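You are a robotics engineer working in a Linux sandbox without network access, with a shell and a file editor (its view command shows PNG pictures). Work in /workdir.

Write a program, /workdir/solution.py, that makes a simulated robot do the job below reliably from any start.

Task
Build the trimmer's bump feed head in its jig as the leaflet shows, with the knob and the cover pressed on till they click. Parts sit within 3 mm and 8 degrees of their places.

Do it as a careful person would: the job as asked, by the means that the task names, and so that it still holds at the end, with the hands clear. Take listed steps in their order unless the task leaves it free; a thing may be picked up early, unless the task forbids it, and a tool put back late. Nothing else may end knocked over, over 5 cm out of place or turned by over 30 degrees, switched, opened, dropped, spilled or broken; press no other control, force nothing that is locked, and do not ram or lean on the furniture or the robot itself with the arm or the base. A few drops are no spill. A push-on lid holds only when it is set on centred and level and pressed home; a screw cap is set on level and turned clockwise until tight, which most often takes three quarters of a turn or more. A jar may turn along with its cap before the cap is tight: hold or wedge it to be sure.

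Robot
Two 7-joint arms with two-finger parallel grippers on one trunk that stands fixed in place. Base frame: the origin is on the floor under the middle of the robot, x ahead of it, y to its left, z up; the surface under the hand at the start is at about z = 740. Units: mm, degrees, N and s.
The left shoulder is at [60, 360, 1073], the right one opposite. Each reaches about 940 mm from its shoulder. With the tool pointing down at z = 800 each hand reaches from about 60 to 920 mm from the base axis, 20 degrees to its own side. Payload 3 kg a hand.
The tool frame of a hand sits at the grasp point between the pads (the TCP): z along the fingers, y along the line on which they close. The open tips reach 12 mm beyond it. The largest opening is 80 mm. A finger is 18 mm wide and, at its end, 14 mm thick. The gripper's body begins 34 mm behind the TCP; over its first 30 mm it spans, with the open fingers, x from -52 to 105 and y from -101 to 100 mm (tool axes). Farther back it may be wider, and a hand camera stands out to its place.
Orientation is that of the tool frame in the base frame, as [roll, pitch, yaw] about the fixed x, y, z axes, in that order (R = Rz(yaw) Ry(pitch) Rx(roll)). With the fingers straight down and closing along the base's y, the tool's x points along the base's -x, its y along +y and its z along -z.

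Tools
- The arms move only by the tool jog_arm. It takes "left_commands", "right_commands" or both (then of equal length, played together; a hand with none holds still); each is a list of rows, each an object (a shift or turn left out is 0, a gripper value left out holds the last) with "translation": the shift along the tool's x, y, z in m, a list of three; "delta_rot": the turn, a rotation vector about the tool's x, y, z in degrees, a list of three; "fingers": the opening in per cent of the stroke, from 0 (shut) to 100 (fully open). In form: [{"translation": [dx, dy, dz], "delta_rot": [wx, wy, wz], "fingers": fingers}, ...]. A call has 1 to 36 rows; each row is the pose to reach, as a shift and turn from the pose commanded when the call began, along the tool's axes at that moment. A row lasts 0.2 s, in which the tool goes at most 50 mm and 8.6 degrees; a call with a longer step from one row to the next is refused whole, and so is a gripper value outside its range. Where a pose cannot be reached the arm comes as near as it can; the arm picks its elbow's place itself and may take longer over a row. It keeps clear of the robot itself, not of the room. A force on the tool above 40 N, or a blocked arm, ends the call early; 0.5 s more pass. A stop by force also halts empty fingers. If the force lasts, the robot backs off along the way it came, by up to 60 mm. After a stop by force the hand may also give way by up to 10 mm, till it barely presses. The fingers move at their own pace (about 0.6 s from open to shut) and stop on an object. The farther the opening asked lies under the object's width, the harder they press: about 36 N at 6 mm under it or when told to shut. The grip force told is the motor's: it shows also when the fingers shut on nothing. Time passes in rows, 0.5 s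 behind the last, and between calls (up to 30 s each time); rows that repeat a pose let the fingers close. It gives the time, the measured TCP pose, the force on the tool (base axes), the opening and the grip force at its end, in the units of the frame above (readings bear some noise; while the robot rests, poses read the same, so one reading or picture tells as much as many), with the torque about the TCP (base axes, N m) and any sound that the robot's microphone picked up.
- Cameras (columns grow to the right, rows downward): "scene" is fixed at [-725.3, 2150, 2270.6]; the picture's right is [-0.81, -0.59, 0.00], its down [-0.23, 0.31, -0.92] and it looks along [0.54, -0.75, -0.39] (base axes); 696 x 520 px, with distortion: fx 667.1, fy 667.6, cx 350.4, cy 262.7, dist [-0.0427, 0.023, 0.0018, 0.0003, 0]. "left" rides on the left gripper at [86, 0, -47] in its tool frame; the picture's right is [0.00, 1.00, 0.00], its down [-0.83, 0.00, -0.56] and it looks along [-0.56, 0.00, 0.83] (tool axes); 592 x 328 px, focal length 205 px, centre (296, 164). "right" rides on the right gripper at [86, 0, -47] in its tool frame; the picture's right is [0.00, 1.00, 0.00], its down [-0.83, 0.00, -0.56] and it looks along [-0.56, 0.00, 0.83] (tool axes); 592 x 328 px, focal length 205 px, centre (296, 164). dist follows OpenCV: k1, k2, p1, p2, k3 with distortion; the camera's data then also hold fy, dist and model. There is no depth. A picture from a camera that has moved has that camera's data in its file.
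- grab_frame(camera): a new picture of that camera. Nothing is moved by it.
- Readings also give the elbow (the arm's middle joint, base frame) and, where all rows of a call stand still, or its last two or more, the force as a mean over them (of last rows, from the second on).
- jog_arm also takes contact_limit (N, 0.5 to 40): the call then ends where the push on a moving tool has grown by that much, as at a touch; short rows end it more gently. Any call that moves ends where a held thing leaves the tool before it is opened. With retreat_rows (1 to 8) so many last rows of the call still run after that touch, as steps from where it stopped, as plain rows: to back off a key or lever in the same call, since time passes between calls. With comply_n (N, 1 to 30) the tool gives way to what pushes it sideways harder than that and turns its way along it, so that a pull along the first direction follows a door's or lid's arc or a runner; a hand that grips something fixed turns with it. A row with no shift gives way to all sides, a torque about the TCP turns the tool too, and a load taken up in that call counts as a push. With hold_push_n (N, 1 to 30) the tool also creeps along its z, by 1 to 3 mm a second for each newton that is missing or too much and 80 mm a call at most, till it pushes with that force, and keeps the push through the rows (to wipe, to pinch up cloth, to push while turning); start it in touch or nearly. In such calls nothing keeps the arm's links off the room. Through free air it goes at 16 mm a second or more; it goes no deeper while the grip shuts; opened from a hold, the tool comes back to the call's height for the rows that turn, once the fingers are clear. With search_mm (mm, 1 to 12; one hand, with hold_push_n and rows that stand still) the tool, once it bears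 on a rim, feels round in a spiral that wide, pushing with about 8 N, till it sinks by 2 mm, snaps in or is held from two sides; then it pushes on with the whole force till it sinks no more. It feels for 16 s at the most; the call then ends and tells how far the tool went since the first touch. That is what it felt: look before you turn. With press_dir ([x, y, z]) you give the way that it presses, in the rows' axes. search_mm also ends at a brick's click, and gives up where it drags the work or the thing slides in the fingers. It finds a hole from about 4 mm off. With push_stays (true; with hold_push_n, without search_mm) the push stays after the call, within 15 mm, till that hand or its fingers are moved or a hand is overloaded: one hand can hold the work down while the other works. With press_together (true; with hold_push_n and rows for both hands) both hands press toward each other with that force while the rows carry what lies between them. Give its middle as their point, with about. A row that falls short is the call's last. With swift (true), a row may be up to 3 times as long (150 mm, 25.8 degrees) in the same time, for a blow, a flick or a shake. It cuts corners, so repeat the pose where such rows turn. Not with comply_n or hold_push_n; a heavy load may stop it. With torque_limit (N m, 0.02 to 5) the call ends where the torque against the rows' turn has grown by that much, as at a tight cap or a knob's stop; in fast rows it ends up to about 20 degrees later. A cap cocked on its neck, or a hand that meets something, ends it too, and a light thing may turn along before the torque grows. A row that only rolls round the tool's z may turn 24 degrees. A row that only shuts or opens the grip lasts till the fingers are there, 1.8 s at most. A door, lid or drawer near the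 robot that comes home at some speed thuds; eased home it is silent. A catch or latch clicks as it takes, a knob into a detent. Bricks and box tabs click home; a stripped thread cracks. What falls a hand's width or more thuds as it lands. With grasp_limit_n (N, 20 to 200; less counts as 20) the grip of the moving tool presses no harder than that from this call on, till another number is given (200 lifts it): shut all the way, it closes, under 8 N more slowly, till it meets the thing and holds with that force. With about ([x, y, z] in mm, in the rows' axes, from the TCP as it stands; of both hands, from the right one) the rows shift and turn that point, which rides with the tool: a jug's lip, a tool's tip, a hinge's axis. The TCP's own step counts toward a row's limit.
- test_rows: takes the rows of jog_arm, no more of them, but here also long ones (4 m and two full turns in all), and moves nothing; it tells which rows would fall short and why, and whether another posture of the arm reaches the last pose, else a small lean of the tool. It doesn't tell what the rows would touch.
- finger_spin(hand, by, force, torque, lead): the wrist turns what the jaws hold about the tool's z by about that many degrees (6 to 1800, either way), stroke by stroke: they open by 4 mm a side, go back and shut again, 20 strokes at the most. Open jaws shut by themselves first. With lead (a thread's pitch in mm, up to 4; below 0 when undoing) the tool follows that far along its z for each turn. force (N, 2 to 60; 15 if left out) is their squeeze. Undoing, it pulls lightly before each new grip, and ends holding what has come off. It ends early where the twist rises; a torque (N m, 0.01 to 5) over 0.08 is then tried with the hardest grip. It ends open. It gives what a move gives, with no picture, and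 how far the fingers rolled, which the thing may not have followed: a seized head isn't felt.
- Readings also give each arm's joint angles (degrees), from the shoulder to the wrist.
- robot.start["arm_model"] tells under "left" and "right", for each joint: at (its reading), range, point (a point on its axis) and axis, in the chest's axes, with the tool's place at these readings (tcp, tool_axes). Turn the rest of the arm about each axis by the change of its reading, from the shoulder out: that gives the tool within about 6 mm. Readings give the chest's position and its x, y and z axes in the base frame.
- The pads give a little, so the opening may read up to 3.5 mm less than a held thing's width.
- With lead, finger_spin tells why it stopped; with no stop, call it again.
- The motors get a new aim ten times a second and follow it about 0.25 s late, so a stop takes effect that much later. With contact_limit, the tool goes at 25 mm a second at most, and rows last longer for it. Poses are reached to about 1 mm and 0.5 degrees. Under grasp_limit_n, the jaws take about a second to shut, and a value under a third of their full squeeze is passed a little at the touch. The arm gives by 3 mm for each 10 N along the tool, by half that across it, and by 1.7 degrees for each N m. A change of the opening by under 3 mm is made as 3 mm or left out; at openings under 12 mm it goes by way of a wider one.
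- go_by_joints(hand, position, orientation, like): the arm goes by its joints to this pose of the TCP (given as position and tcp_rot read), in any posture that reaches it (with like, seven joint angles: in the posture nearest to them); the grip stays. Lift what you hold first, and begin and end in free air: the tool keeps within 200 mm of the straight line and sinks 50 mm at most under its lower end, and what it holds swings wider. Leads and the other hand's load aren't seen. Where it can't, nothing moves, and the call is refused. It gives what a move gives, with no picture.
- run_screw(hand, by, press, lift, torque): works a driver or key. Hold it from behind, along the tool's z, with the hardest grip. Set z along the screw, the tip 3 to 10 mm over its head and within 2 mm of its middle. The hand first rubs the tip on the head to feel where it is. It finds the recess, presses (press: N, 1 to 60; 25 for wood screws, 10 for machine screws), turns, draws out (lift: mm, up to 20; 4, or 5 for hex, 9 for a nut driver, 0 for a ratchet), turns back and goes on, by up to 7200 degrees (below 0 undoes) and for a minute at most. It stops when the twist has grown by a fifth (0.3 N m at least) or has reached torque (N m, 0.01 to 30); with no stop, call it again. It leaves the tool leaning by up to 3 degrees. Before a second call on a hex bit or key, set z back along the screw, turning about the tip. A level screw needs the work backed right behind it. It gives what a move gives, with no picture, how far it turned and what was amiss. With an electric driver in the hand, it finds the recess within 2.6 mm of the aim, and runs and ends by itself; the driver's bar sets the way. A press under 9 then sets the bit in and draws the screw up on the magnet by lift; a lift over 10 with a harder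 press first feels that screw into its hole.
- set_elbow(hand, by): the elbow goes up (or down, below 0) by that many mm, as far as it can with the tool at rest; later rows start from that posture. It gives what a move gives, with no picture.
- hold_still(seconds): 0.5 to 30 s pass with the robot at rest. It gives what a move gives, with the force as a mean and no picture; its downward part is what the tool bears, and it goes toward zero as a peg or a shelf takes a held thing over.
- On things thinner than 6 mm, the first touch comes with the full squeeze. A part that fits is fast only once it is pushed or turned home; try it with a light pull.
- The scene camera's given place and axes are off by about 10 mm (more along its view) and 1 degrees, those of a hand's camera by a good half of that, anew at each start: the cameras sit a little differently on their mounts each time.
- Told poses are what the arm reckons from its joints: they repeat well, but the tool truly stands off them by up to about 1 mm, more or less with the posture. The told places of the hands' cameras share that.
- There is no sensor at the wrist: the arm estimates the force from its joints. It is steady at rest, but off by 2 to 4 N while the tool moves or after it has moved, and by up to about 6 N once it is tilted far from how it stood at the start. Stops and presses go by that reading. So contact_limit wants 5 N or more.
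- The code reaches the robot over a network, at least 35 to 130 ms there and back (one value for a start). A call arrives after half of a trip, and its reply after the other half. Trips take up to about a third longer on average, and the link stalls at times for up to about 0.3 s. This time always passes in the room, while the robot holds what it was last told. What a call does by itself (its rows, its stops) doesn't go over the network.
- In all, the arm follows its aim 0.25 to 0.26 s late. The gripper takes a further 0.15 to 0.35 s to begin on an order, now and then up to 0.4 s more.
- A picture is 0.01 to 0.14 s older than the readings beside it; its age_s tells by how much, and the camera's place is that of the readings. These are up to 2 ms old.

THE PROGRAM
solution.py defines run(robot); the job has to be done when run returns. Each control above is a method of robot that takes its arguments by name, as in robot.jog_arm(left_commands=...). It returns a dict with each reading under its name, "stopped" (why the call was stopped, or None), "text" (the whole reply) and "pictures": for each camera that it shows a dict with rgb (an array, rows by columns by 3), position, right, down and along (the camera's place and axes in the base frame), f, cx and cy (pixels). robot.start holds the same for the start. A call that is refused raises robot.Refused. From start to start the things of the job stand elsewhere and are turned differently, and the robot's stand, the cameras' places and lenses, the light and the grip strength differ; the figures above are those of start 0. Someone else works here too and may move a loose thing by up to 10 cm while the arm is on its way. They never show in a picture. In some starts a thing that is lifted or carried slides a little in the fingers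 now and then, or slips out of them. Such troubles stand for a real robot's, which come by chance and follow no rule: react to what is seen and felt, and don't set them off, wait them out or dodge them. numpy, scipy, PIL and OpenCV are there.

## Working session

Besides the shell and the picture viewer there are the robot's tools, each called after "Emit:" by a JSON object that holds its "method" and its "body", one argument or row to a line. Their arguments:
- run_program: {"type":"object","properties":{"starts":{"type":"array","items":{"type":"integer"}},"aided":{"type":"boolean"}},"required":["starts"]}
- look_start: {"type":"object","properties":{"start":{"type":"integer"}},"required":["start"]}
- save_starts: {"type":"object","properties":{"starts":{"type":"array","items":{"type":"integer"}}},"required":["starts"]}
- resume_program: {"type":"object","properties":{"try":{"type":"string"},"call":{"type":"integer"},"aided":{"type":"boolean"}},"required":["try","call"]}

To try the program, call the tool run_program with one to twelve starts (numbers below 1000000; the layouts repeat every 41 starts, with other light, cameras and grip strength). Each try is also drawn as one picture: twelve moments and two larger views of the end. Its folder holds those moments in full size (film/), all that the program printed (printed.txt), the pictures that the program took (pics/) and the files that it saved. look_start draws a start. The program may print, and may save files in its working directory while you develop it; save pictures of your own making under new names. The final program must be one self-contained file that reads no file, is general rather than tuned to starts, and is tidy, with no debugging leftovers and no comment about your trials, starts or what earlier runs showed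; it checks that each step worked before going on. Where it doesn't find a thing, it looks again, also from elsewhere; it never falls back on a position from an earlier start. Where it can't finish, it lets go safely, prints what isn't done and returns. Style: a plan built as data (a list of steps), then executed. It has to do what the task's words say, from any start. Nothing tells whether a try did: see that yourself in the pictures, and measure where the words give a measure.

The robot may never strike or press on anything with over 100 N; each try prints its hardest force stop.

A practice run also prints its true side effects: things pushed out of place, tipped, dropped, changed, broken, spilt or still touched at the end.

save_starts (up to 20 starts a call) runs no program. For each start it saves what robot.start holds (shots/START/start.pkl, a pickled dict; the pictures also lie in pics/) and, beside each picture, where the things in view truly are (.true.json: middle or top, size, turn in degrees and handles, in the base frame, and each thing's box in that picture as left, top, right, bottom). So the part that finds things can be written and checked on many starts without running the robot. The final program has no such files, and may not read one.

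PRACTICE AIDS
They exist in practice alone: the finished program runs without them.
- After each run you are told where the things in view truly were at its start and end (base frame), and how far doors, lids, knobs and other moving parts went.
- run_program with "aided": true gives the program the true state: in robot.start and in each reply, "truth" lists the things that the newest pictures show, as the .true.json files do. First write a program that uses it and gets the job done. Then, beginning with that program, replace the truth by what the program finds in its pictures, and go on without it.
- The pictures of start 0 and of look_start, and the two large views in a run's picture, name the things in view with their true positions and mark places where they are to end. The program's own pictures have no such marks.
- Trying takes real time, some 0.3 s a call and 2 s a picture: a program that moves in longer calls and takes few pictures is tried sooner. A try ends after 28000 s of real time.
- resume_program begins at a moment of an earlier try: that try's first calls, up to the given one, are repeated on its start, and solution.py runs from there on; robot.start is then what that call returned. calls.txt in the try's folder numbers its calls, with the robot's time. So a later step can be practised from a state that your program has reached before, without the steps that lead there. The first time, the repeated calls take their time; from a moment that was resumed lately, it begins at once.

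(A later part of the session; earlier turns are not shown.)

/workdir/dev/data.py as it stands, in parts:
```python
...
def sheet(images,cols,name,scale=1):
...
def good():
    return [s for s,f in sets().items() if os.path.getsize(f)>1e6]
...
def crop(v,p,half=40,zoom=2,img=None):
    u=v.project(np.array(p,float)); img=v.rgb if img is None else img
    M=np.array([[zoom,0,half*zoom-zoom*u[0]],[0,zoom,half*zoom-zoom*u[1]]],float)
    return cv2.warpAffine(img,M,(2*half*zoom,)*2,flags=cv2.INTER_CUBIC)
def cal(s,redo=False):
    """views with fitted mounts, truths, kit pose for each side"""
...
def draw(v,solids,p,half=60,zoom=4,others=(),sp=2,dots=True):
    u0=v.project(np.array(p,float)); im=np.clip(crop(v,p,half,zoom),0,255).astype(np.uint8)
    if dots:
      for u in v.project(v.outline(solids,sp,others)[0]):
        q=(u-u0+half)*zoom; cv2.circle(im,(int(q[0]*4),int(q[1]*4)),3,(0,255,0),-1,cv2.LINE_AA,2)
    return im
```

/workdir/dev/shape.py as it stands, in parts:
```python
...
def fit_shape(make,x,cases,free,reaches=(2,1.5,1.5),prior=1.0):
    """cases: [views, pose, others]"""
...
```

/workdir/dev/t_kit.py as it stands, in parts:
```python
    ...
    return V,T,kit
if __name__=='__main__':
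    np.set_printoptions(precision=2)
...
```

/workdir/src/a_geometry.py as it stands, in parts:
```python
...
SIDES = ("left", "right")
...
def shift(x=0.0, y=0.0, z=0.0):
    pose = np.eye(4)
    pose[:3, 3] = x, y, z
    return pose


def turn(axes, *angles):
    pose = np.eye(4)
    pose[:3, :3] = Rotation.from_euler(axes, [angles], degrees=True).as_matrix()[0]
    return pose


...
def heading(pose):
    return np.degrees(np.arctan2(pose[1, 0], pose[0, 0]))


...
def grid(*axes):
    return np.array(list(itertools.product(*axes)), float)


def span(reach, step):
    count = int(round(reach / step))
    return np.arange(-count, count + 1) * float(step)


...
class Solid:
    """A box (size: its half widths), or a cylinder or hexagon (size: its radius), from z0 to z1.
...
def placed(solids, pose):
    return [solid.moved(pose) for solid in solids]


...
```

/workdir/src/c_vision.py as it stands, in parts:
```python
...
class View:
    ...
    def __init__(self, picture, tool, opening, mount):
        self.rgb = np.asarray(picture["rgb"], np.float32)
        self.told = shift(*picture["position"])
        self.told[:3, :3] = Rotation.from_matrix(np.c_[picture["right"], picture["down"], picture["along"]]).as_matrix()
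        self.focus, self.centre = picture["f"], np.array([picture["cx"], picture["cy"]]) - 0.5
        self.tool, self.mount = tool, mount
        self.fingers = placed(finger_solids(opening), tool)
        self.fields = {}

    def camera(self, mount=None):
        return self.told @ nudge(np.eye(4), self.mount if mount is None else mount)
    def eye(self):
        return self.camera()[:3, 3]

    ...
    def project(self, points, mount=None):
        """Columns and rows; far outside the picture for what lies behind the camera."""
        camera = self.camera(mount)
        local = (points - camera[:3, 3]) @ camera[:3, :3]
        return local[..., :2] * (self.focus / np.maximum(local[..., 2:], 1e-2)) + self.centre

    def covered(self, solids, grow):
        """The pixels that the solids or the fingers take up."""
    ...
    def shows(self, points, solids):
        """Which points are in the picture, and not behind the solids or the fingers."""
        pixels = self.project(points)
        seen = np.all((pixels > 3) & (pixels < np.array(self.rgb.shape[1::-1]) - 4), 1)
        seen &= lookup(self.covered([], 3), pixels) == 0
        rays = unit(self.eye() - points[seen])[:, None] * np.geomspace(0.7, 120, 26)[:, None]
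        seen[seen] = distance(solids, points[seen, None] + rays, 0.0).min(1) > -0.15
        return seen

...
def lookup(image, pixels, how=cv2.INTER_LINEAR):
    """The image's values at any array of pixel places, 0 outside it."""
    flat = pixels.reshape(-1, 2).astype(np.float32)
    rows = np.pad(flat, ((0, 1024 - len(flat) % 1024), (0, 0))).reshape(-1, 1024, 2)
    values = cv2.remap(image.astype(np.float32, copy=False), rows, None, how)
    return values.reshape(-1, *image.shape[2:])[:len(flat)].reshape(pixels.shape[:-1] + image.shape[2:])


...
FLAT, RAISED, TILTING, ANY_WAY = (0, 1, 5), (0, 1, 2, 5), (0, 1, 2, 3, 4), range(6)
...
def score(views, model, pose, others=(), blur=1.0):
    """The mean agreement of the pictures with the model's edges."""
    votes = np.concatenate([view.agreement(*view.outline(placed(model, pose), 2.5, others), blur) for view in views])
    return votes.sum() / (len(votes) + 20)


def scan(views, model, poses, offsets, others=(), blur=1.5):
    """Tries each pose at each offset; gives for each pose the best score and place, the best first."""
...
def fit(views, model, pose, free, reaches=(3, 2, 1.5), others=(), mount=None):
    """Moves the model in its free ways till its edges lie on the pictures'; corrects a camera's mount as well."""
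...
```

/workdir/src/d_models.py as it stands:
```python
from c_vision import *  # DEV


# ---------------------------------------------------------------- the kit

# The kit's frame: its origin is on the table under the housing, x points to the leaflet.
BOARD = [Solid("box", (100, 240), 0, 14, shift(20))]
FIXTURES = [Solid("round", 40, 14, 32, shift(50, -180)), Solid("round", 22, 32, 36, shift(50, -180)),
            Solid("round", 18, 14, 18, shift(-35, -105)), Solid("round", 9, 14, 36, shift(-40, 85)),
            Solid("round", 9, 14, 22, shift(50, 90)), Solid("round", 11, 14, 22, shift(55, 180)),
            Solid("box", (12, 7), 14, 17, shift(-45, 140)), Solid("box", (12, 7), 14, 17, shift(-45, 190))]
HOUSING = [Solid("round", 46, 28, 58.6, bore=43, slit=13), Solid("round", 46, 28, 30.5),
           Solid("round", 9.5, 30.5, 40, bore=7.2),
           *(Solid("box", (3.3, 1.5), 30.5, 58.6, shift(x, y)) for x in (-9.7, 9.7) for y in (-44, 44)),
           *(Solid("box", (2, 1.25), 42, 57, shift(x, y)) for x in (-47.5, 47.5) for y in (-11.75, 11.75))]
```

View /workdir/pics/a.png

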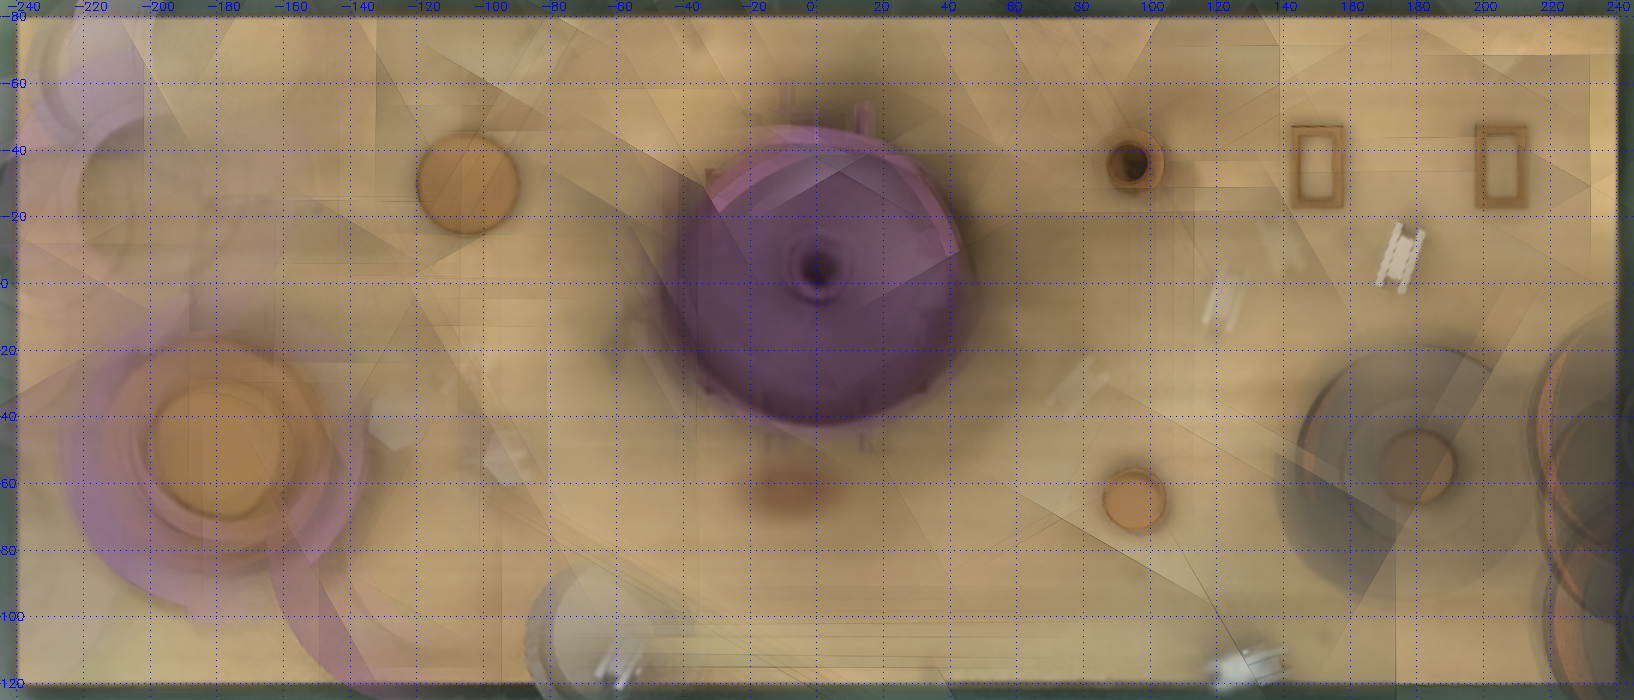

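```bash
cd /workdir/dev; python3 -c "
from data import *
ims=[]
for s,ks in ((128,('cover','spool','knob')),(131,('cover','spool','knob')),(123,('cover',)),(133,('cover',)),(134,('knob',)),(141,('cover',))):
    V,T=cal(s)
    for k in ks:
        for v in [v for v in V if k in v.tag][:2]: ims.append(draw(v,[],T[k]['centre'],85,2,dots=False))
sheet(ims,5,'a')
"
```

```text
(no output)
```

View /workdir/pics/a.png

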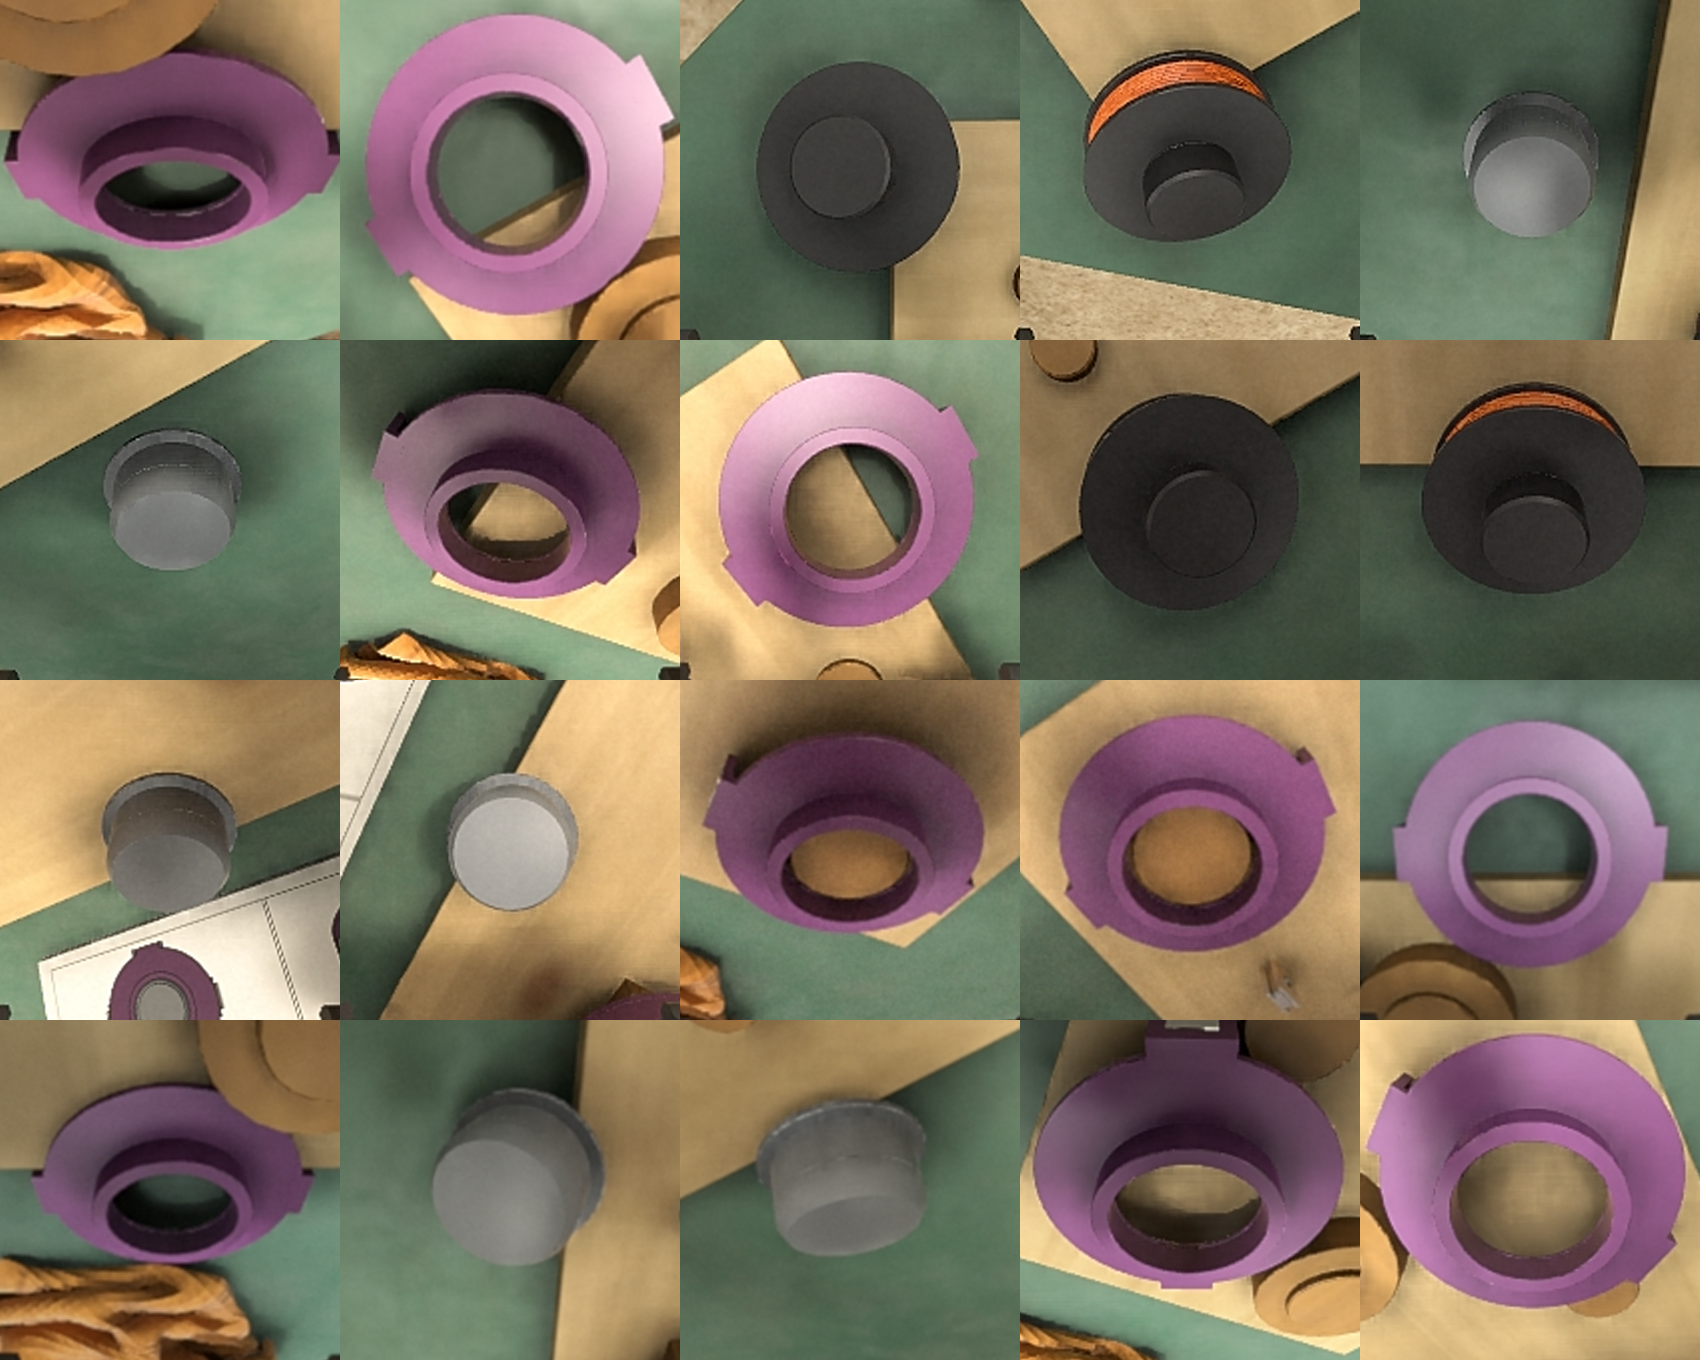

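```bash
cd /workdir/dev; cat >> data.py <<'EOF'
def truth_at(v,k,T):
    """the truth of part k as it was when view v was taken"""
    c=[t for t in v.truth if k.rstrip('01') in t['name']]
    return min(c,key=lambda t:np.linalg.norm(np.subtract(t['centre'],T[k]['centre']))) if c and 'eyelet' not in k else T[k]
def closeups(V,k,T):
    vs=[v for v in V if k in v.tag]
    return [v for v in vs if np.linalg.norm(np.subtract(truth_at(v,k,T)['centre'],T[k]['centre']))<2 and np.abs(v.project(np.array(T[k]['centre']))-[296,140]).max()<90]
EOF
cat > s_parts.py <<'EOF'
from shape import *
D={s:cal(s) for s in sorted(good())}
def cases(k,half,yaw=0,n=14,test=lambda t:t['tilt']==0):
    out=[]
    for s,(V,T) in D.items():
      for kk in [x for x in T if x.startswith(k)]:
        t=T[kk]; vs=closeups(V,kk,T)
        if test(t) and len(vs)==3:
            d=(vs[0].kit-T['kit'])[:3,3]; foot=t['foot_top_z'][0]
            out.append([vs,shift(*d)@shift(*t['centre'][:2],foot+half)@turn('z',t['yaw']+yaw),[]])
    print(k,len(out),{tuple(T[kk]['size']) for V,T in D.values() for kk in T if kk.startswith(k) and test(T[kk])}, {tuple(T[kk]['foot_top_z']) for V,T in D.values() for kk in T if kk.startswith(k) and test(T[kk])})
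    return out[:n]
def bolt(R,top,neck,r): return [Solid('hexagon',R,neck,top),Solid('round',r,-16,neck)]
fit_shape(bolt,dict(R=7.5,top=16,neck=6,r=4),cases('bolt',16,90),FLAT)
def eyelet(w,top,t,g,c,ctop,h): return [Solid('box',(w,(t-g)/2),-9,top,shift(y=s*(t+g)/2)) for s in(1,-1)]+[Solid('box',(c,g),-9,ctop),Solid('round',h,-t,t,turn('x',90))]
fit_shape(eyelet,dict(w=9,top=9,t=4.3,g=2,c=6,ctop=9,h=2.3),cases('eyelet',9,90,20),FLAT)
def spool(R,a,b,c,r,top,line): return [Solid('round',R,-18.5,a),Solid('round',line,a,b),Solid('round',R,b,c),Solid('round',r,c,top)]
fit_shape(spool,dict(R=37,a=-16,b=2,c=4.5,r=17,top=18.5,line=35),cases('spool',18.5),(0,1),(3,2,1.5,1.5))
def knob(R,a,r,b,q,top): return [Solid('round',R,-13.5,a),Solid('round',r,a,b),Solid('round',q,b,top)]
fit_shape(knob,dict(R=26,a=-11,r=22,b=9,q=19.5,top=13.5),cases('knob',13.5),(0,1),(3,2,1.5,1.5))
def cover(R,a,b,r,q,top,x0,x1,w): return [Solid('round',R,a,b,bore=q),Solid('round',r,b,top,bore=q)]+[Solid('box',((x1-x0)/2,w),-13.5,b,shift(s*(x0+x1)/2)) for s in(1,-1)]
fit_shape(cover,dict(R=46,a=1,b=3.5,r=27.5,q=23,top=13.5,x0=46,x1=49,w=10),cases('cover',13.5,90),FLAT,(3,2,1.5,1.5))
cs=[[[v for v in V if v.side==side and v.tag in ('housing','survey')],[v for v in V if v.side==side][0].kit,placed(HOUSING,T['kit'])] for V,T in list(D.values())[4:11] for side in SIDES]
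def fix(R,a,r,b,kr,kh,tr,th,sr,sh,pr,ph,fx,fy,fh,j,jh): return [Solid("round", R, 14, a, shift(50, -180)), Solid("round", r, a, b, shift(50, -180)),
            Solid("round", kr, 14, kh, shift(-30, -105)), Solid("round", tr, 14, th, shift(-35, 95)),
            Solid("round", sr, 14, sh, shift(65, 95)), Solid("round", pr, 14, ph, shift(55, 180)),
            Solid("box", (fx, fy), 14, fh, shift(-35, 150)), Solid("box", (fx, fy), 14, fh, shift(-35, 205)),Solid('box',(j,j),14,jh)]
m=fit_shape(fix,dict(R=38,a=30,r=21,b=35,kr=15,kh=18,tr=7.5,th=34,sr=9.5,sh=20,pr=11,ph=20,fx=12.5,fy=8,fh=17,j=33,jh=24),cs,(),(4,3,2,1.5))
ims=[]
for vs,k,_ in cs[:4]:
    v=vs[-2]; ims.append(draw(v,placed(m,k),k[:3,3],200,2,placed(HOUSING,k))[150:600])
sheet(ims,2,'a')
EOF
time python3 s_parts.py
```

```text
bolt 18 {(13.0, 15.0, 32.0)} {(754.0, 786.0), (758.0, 790.0), (740.0, 772.0)}
R=7.49, top=16.17, neck=5.46, r=3.84 | med 0.33 score 0.451
eyelet 30 {(9.0, 18.0, 18.0)} {(740.0, 758.0), (754.0, 772.0)}
w=8.98, top=9.40, t=4.14, g=1.94, c=5.97, ctop=9.01, h=2.66 | med 0.43 score 0.288
spool 14 {(74.0, 74.0, 37.0)} {(754.0, 791.0), (740.0, 777.0)}
R=36.95, a=-16.73, b=1.47, c=3.89, r=16.91, top=18.01, line=34.73 | med 0.37 score 0.577
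knob 13 {(52.0, 52.0, 27.0)} {(754.0, 781.0), (740.0, 767.0)}
R=25.86, a=-10.64, r=21.84, b=8.59, q=19.49, top=12.24 | med 0.32 score 0.557
cover 12 {(92.0, 98.0, 27.0)} {(754.0, 781.0), (756.0, 783.0)}
R=45.96, a=1.50, b=2.78, r=27.78, q=22.88, top=13.89, x0=46.31, x1=49.21, w=10.19 | med 0.37 score 0.535
R=37.60, a=30.00, r=20.96, b=33.88, kr=15.31, kh=18.13, tr=8.24, th=36.22, sr=8.90, sh=21.86, pr=11.20, ph=19.93, fx=12.60, fy=7.55, fh=17.29, j=33.18, jh=25.55 | med 0.4 score 0.388
real	0m52.506s
user	0m50.500s
sys	0m2.361s
```

View /workdir/pics/a.png

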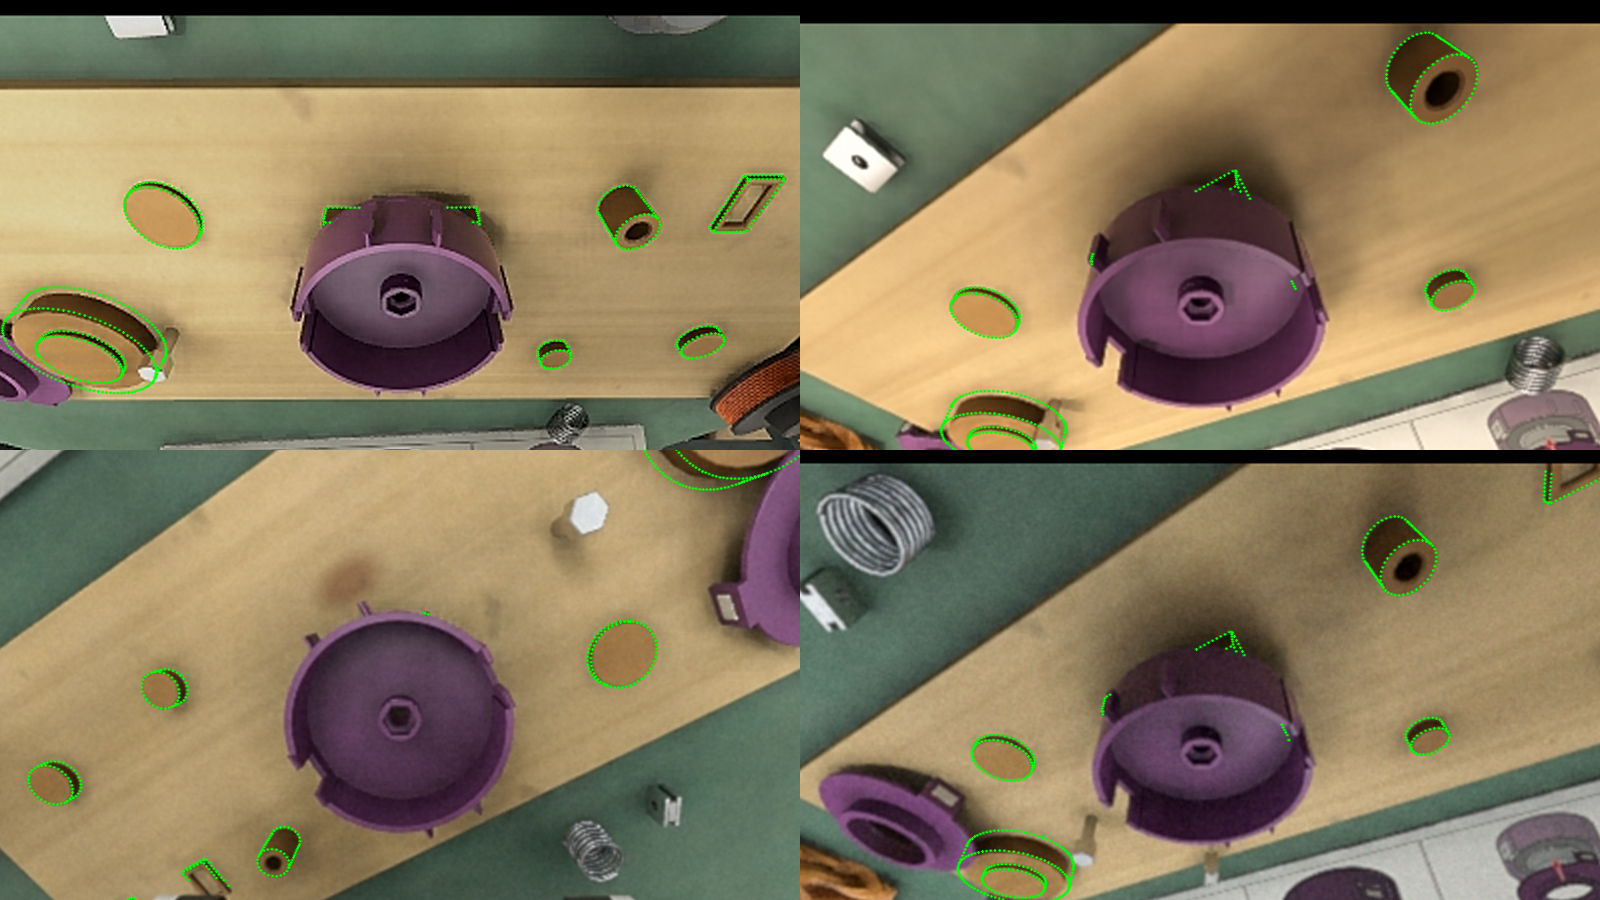

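```bash
cd /workdir; cat > src/d_models.py <<'EOF'
from c_vision import *  # DEV


# ---------------------------------------------------------------- the kit

def rounds(*sizes, at=np.eye(4)):
    return [Solid("round", radius, z0, z1, at) for radius, z0, z1 in sizes]


def mirrored(size, z0, z1, x, y):
    return [Solid("box", size, z0, z1, shift(*at)) for at in {(x, y), (-x, y), (x, -y), (-x, -y)}]


# The kit's frame has its origin on the table under the housing, and x points to the leaflet.
BOARD = [Solid("box", (100, 240), 2, 14, shift(20))]
FIXTURES = [*rounds((34, 14, 30), (21, 30, 34), at=shift(50, -180)), *rounds((15.3, 14, 18), at=shift(-30, -105)),
            *rounds((8.2, 14, 36), at=shift(-35, 95)), *rounds((9, 14, 22), at=shift(65, 95)),
            *rounds((11.2, 14, 20), at=shift(55, 180)), Solid("box", (33, 33), 14, 26),
            *(Solid("box", (12.6, 7.6), 14, 17.3, shift(-35, y)) for y in (150, 205))]
HOUSING = [Solid("round", 46, 27, 58.5, bore=43, slit=13), *rounds((43, 28, 31), (9.5, 31, 40.3)),
           *mirrored((3.6, 1.4), 27, 58, 9.95, 44), *mirrored((6.35, 1.4), 27, 40.5, 0, 44),
           *mirrored((2.7, 1.4), 43, 57, 46.7, 12.2)]

# A part's frame has its origin in the part's middle, and the kit's axes once the part is fitted.
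BOLT = [Solid("hexagon", 7.5, 5.5, 16), *rounds((3.9, -16, 5.5))]
EYELET = [*mirrored((9, 1.1), -9, 9.2, 0, 3.05), Solid("box", (6, 1.95), -9, 9),
          *rounds((2.6, -4.15, 4.15), at=turn("x", 90))]
SPRING = [Solid("round", 12.5, -13, 13, bore=10.5)]
SPOOL = rounds((37, -18.3, -16.5), (34.7, -16.5, 1.7), (37, 1.7, 4.1), (17, 4.1, 18.2))
KNOB = rounds((26, -13.2, -10.4), (21.9, -10.4, 8.9), (19.5, 8.9, 12.8))
COVER = [Solid("round", 46, 1.2, 2.8, bore=23), Solid("round", 27.8, 2.8, 13.7, bore=23),
         *mirrored((1.45, 10.2), -13.5, 2.8, 47.75, 0)]
EOF
python3 - <<'EOF'
p='/workdir/src/c_vision.py'; s=open(p).read()
s=s.replace("        self.fields = {}\n","        self.fields = {}\n        self.blocked = self.covered([], 3).astype(np.float32)\n")
s=s.replace("lookup(self.covered([], 3), pixels) == 0","lookup(self.blocked, pixels) == 0")
open(p,'w').write(s)
EOF
cat > dev/t_small.py <<'EOF'
from data import *
from d_models import *
np.set_printoptions(precision=2)
COIL=[Solid('round',11.7,z-0.01,z+0.01,bore=11.69) for z in np.linspace(-12,12,7)]
H={'bolt up':(BOLT,shift(z=16),60,10),'bolt lying':(BOLT,shift(z=6)@turn('x',83),360,15),
   'eyelet up':(EYELET,shift(z=9),180,15),'eyelet side':(EYELET,shift(z=9)@turn('y',90),180,15),'eyelet flat':(EYELET,shift(z=4.15)@turn('x',90),90,15),
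   'spring up':(SPRING,shift(z=13),360,360),'spring lying':(SPRING,shift(z=12.5)@turn('x',90),180,15)}
def label(k,t):
    k=k.rstrip('01'); h=t['foot_top_z'][1]-t['foot_top_z'][0]
    if k=='eyelet': return k+(' up' if t['tilt'] in(0,180) else ' side' if h>15 else ' flat')
    return k+(' up' if t['tilt']==0 else ' lying')
if __name__=='__main__':
  rng=np.random.default_rng(0)
  for s in sorted(good()):
    V,T=cal(s)
    for k in ('bolt','eyelet0','eyelet1','spring'):
        vs=closeups(V,k,T); t=T[k]
        if len(vs)<2: continue
        d=(vs[0].kit-T['kit'])[:3,3]; others=placed(BOARD+FIXTURES+HOUSING,vs[0].kit)
        c=np.r_[t['centre'][:2],t['foot_top_z'][0]]+d; g=c+np.r_[rng.uniform(-4,4,2),0]; res={}; t0=time.time()
        for name,(m,rest,per,step) in H.items():
            r=scan(vs,m,[shift(*g)@turn('z',a)@rest for a in np.arange(0,per,step)],grid(span(7.5,1.5),span(7.5,1.5),[0]),others)
            ps=[fit(vs,m,p,FLAT,(2.5,1.5),others) for _,p in r[:2]]
            res[name]=max(((score(vs,m,p,others),p) for p in ps),key=lambda x:x[0])
        L=label(k,t); best=max(res,key=lambda n:res[n][0]); p=res[L][1]
        print(s,f'{L:13s}','  ' if best==L else 'XX',np.array([r[0] for r in res.values()]),'err',(p[:2,3]-c[:2]).round(1),round((heading(p)-t['yaw']+45)%30-15,1),round(time.time()-t0,1))
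EOF
cd dev; python3 t_small.py | sort -k2,3 -s
```

```text
124 bolt lying       [0.05 0.21 0.15 0.13 0.13 0.07 0.15] err [-1.4  1.7] -0.1 1.2
131 bolt lying    XX [0.04 0.18 0.13 0.14 0.2  0.12 0.13] err [1.7 3.6] 0.2 1.0
133 bolt lying       [0.09 0.22 0.15 0.15 0.12 0.08 0.09] err [2.2 0.1] -3.0 1.1
148 bolt lying       [0.09 0.19 0.17 0.14 0.11 0.07 0.12] err [5.9 2.6] 3.7 1.0
123 bolt up          [0.48 0.09 0.12 0.12 0.11 0.04 0.09] err [-0. -0.] 0.5 1.0
125 bolt up          [0.44 0.11 0.12 0.13 0.1  0.07 0.07] err [-0.1 -0. ] 0.9 1.2
127 bolt up          [0.42 0.08 0.11 0.14 0.11 0.05 0.06] err [ 0.1 -0.1] 1.0 1.1
128 bolt up          [0.37 0.11 0.13 0.1  0.14 0.09 0.08] err [ 0.1 -0.2] -1.1 1.1
130 bolt up          [0.47 0.07 0.06 0.1  0.1  0.07 0.07] err [0.  0.2] -0.0 1.1
132 bolt up          [0.47 0.07 0.16 0.17 0.12 0.06 0.06] err [0.3 0.3] 2.2 1.1
134 bolt up          [0.48 0.09 0.13 0.16 0.11 0.05 0.07] err [-0.  -0.1] 0.4 1.0
135 bolt up          [0.46 0.09 0.13 0.15 0.18 0.06 0.09] err [-0.1  0. ] 0.3 1.1
138 bolt up          [0.47 0.09 0.1  0.11 0.09 0.07 0.1 ] err [ 0.2 -0.3] -0.0 1.0
141 bolt up          [0.43 0.15 0.15 0.16 0.14 0.04 0.07] err [-0.4  0.1] 1.1 1.1
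142 bolt up          [0.47 0.11 0.14 0.14 0.11 0.08 0.1 ] err [-0. -0.] 0.3 1.0
143 bolt up          [0.4  0.08 0.05 0.08 0.11 0.04 0.06] err [ 0.  -0.1] -0.5 1.2
144 bolt up          [0.43 0.11 0.14 0.12 0.1  0.05 0.11] err [-0.   0.2] 0.4 1.0
151 bolt up          [0.51 0.15 0.13 0.13 0.1  0.04 0.09] err [-0.1  0. ] -0.3 1.0
153 bolt up          [0.47 0.07 0.09 0.12 0.11 0.02 0.08] err [0.1 0.4] 0.1 1.1
156 bolt up          [0.35 0.13 0.1  0.11 0.11 0.02 0.07] err [-0.  0.] 0.2 1.0
157 bolt up          [0.41 0.11 0.1  0.1  0.16 0.06 0.13] err [-0.2 -0.4] -0.3 1.1
161 bolt up          [0.45 0.09 0.14 0.17 0.09 0.05 0.08] err [-0.   0.5] 1.2 1.0
128 eyelet flat      [0.06 0.11 0.12 0.1  0.28 0.04 0.09] err [ 0.2 -0.2] 2.2 1.2
133 eyelet flat      [0.03 0.1  0.12 0.13 0.36 0.06 0.1 ] err [-0.6  0.1] 10.2 1.1
141 eyelet flat      [0.04 0.1  0.11 0.13 0.3  0.09 0.12] err [-0.9  0.2] -8.2 1.1
142 eyelet flat      [0.03 0.12 0.17 0.2  0.42 0.12 0.15] err [-0.2  0.4] 3.0 1.2
142 eyelet flat      [0.01 0.12 0.14 0.15 0.34 0.08 0.15] err [-0.8  0.9] 13.3 1.2
143 eyelet flat      [0.03 0.1  0.12 0.15 0.33 0.07 0.11] err [-0.2 -1.2] -0.5 1.3
156 eyelet flat      [0.04 0.08 0.08 0.1  0.27 0.07 0.1 ] err [-0.6  1.3] 1.5 1.0
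157 eyelet flat      [0.07 0.1  0.17 0.2  0.44 0.09 0.1 ] err [-0.4  0.7] -3.8 1.0
157 eyelet flat      [0.04 0.14 0.19 0.25 0.44 0.1  0.2 ] err [-0.3  0.6] -9.0 1.0
131 eyelet side      [0.05 0.12 0.25 0.26 0.15 0.03 0.09] err [-0.4  1.1] -1.4 1.2
141 eyelet side   XX [0.04 0.14 0.24 0.24 0.23 0.07 0.14] err [-0.6 -0.6] 0.6 1.1
153 eyelet side   XX [0.08 0.11 0.18 0.17 0.2  0.09 0.12] err [-1.4  0.7] -7.6 0.9
123 eyelet up     XX [0.06 0.1  0.21 0.24 0.11 0.09 0.1 ] err [ 0.9 -0.1] 3.9 1.1
123 eyelet up        [0.05 0.09 0.29 0.28 0.16 0.09 0.1 ] err [-0.  0.] 0.6 1.0
124 eyelet up     XX [0.13 0.14 0.28 0.28 0.14 0.08 0.11] err [-0.2  0.1] 1.3 1.1
124 eyelet up     XX [0.08 0.11 0.22 0.33 0.22 0.08 0.08] err [-1.4  2. ] 1.3 1.1
125 eyelet up        [0.09 0.13 0.3  0.29 0.12 0.04 0.08] err [ 0.1 -0.3] 1.4 1.3
125 eyelet up     XX [0.11 0.1  0.31 0.33 0.13 0.11 0.09] err [0.3 0.2] 1.0 1.1
127 eyelet up        [0.1  0.1  0.29 0.23 0.14 0.06 0.11] err [0.5 0.2] -3.4 1.1
127 eyelet up     XX [0.08 0.1  0.25 0.26 0.18 0.12 0.16] err [0.2 0. ] -1.5 1.0
128 eyelet up        [0.12 0.1  0.35 0.33 0.17 0.14 0.16] err [-0.2  0.1] 0.2 1.0
130 eyelet up     XX [0.1  0.1  0.25 0.28 0.13 0.06 0.09] err [-0.3 -0.1] 0.1 1.1
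130 eyelet up        [0.08 0.09 0.24 0.18 0.07 0.06 0.07] err [0.2 0.1] 1.6 1.1
131 eyelet up     XX [0.06 0.08 0.27 0.28 0.16 0.06 0.09] err [-0.7 -0.2] -2.1 1.1
132 eyelet up     XX [0.11 0.1  0.31 0.32 0.19 0.08 0.14] err [-0.  0.] -1.4 1.2
133 eyelet up     XX [0.08 0.06 0.34 0.35 0.24 0.1  0.11] err [0.1 0.1] 0.1 1.1
134 eyelet up        [0.06 0.1  0.27 0.26 0.16 0.08 0.1 ] err [-0.2  0.1] -1.2 1.1
135 eyelet up        [0.1  0.09 0.26 0.25 0.18 0.1  0.12] err [-0.3 -0.2] -2.7 1.1
135 eyelet up     XX [0.09 0.13 0.23 0.28 0.19 0.04 0.11] err [-0.7 -0.4] -6.4 1.0
138 eyelet up     XX [0.08 0.1  0.29 0.3  0.15 0.06 0.09] err [-0.1 -0.4] 0.0 1.1
138 eyelet up     XX [0.08 0.1  0.22 0.24 0.11 0.05 0.07] err [-0.4 -0. ] -0.8 1.1
143 eyelet up     XX [0.06 0.09 0.32 0.33 0.17 0.11 0.11] err [-0.2 -0.3] 0.6 1.3
144 eyelet up     XX [0.11 0.11 0.25 0.25 0.15 0.02 0.09] err [-0.2  0.6] 2.4 1.1
144 eyelet up        [0.08 0.08 0.29 0.28 0.11 0.07 0.09] err [0.3 0.1] -0.2 1.2
148 eyelet up     XX [0.07 0.11 0.29 0.3  0.15 0.1  0.18] err [-0.1 -0.4] -1.6 1.0
148 eyelet up     XX [0.07 0.08 0.32 0.34 0.23 0.11 0.14] err [ 0.2 -0.3] -0.0 1.1
151 eyelet up        [0.11 0.12 0.34 0.34 0.13 0.04 0.12] err [ 0.2 -0.2] -0.5 1.1
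151 eyelet up        [0.02 0.12 0.25 0.24 0.13 0.06 0.1 ] err [-0.   0.1] 1.1 1.1
153 eyelet up        [0.1  0.13 0.32 0.29 0.17 0.09 0.11] err [ 0.1 -0.1] 0.0 1.2
156 eyelet up        [0.06 0.09 0.25 0.24 0.12 0.06 0.08] err [-0.1  0.1] 0.7 1.1
161 eyelet up        [0.09 0.1  0.32 0.28 0.15 0.06 0.11] err [-0.1  0.3] -0.7 1.1
161 eyelet up     XX [0.04 0.19 0.21 0.23 0.25 0.09 0.12] err [ 1.3 -0.3] 9.4 0.9
123 spring lying     [0.08 0.09 0.2  0.18 0.19 0.1  0.21] err [-2.1  0.5] -2.0 1.1
128 spring lying  XX [0.06 0.1  0.03 0.03 0.22 0.08 0.18] err [3.4 3.3] -6.5 0.9
134 spring lying     [0.06 0.09 0.21 0.21 0.19 0.15 0.23] err [1.  0.9] -4.1 1.1
144 spring lying     [0.08 0.09 0.06 0.06 0.11 0.12 0.15] err [-0.9  0.1] 9.7 0.9
153 spring lying  XX [0.11 0.13 0.19 0.2  0.16 0.11 0.19] err [-0.5  3.3] -1.8 1.0
124 spring up        [0.03 0.09 0.11 0.12 0.18 0.32 0.21] err [ 0.1 -0.8] 7.0 1.1
127 spring up        [0.05 0.06 0.11 0.12 0.22 0.34 0.19] err [ 0.  -0.5] 8.0 1.1
130 spring up        [0.04 0.06 0.12 0.1  0.2  0.25 0.15] err [-1.1  0.1] 6.0 1.0
131 spring up        [-0.04  0.05  0.06  0.11  0.21  0.26  0.19] err [0.1 1. ] 5.0 1.0
132 spring up        [0.02 0.09 0.1  0.13 0.17 0.37 0.19] err [0.6 0.5] 13.0 1.0
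133 spring up        [-0.04  0.13  0.08  0.12  0.21  0.33  0.2 ] err [0.2 0.6] 2.0 1.0
135 spring up        [0.02 0.08 0.12 0.13 0.21 0.31 0.21] err [0.5 0.2] -15.0 1.1
142 spring up        [0.05 0.1  0.17 0.15 0.18 0.35 0.16] err [-0.4  0.6] 12.0 1.1
148 spring up        [0.05 0.13 0.16 0.19 0.23 0.32 0.18] err [ 0.4 -1. ] -14.0 1.1
151 spring up        [0.05 0.09 0.16 0.18 0.21 0.29 0.18] err [-0.9  1.6] 0.0 1.2
156 spring up        [0.03 0.07 0.16 0.17 0.22 0.35 0.16] err [-0.4  0.1] -1.0 1.0
157 spring up        [0.04 0.07 0.14 0.16 0.23 0.35 0.24] err [-0.1  0.1] 6.0 1.1
161 spring up        [0.01 0.11 0.15 0.17 0.18 0.32 0.16] err [0.  0.6] -1.0 1.2
```

```bash
cd /workdir/dev; python3 -c "
from data import *
ims=[]
for s,k in ((123,'eyelet0'),(124,'eyelet0'),(130,'eyelet1'),(138,'eyelet1'),(161,'eyelet0'),(131,'eyelet0'),(141,'eyelet0'),(153,'eyelet0'),(133,'eyelet1'),(131,'bolt'),(148,'bolt'),(127,'bolt'),(128,'spring'),(130,'spring')):
    V,T=cal(s); vs=closeups(V,k,T); print(s,k,T[k]['tilt'],len(vs))
    for v in (vs*2)[:3]:
        f=cv2.GaussianBlur(v.rgb,(0,0),0.7)@np.float32([.18,-.71,.67]); 
        ims.append(draw(v,[],T[k]['centre'],25,3,dots=False)); c=crop(v,T[k]['centre'],25,3,f); c=c-np.median(c); ims.append(np.clip(50+c/np.percentile(c,99.5)*200,0,255).astype(np.uint8))
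sheet(ims,12,'a')
"
```

```text
123 eyelet0 0 3
124 eyelet0 0 3
130 eyelet1 0 3
138 eyelet1 0 3
161 eyelet0 0 3
131 eyelet0 90 3
141 eyelet0 90 3
153 eyelet0 90 3
133 eyelet1 90 3
131 bolt 83 3
148 bolt 83 3
127 bolt 0 3
128 spring 90 3
130 spring 0 3
```

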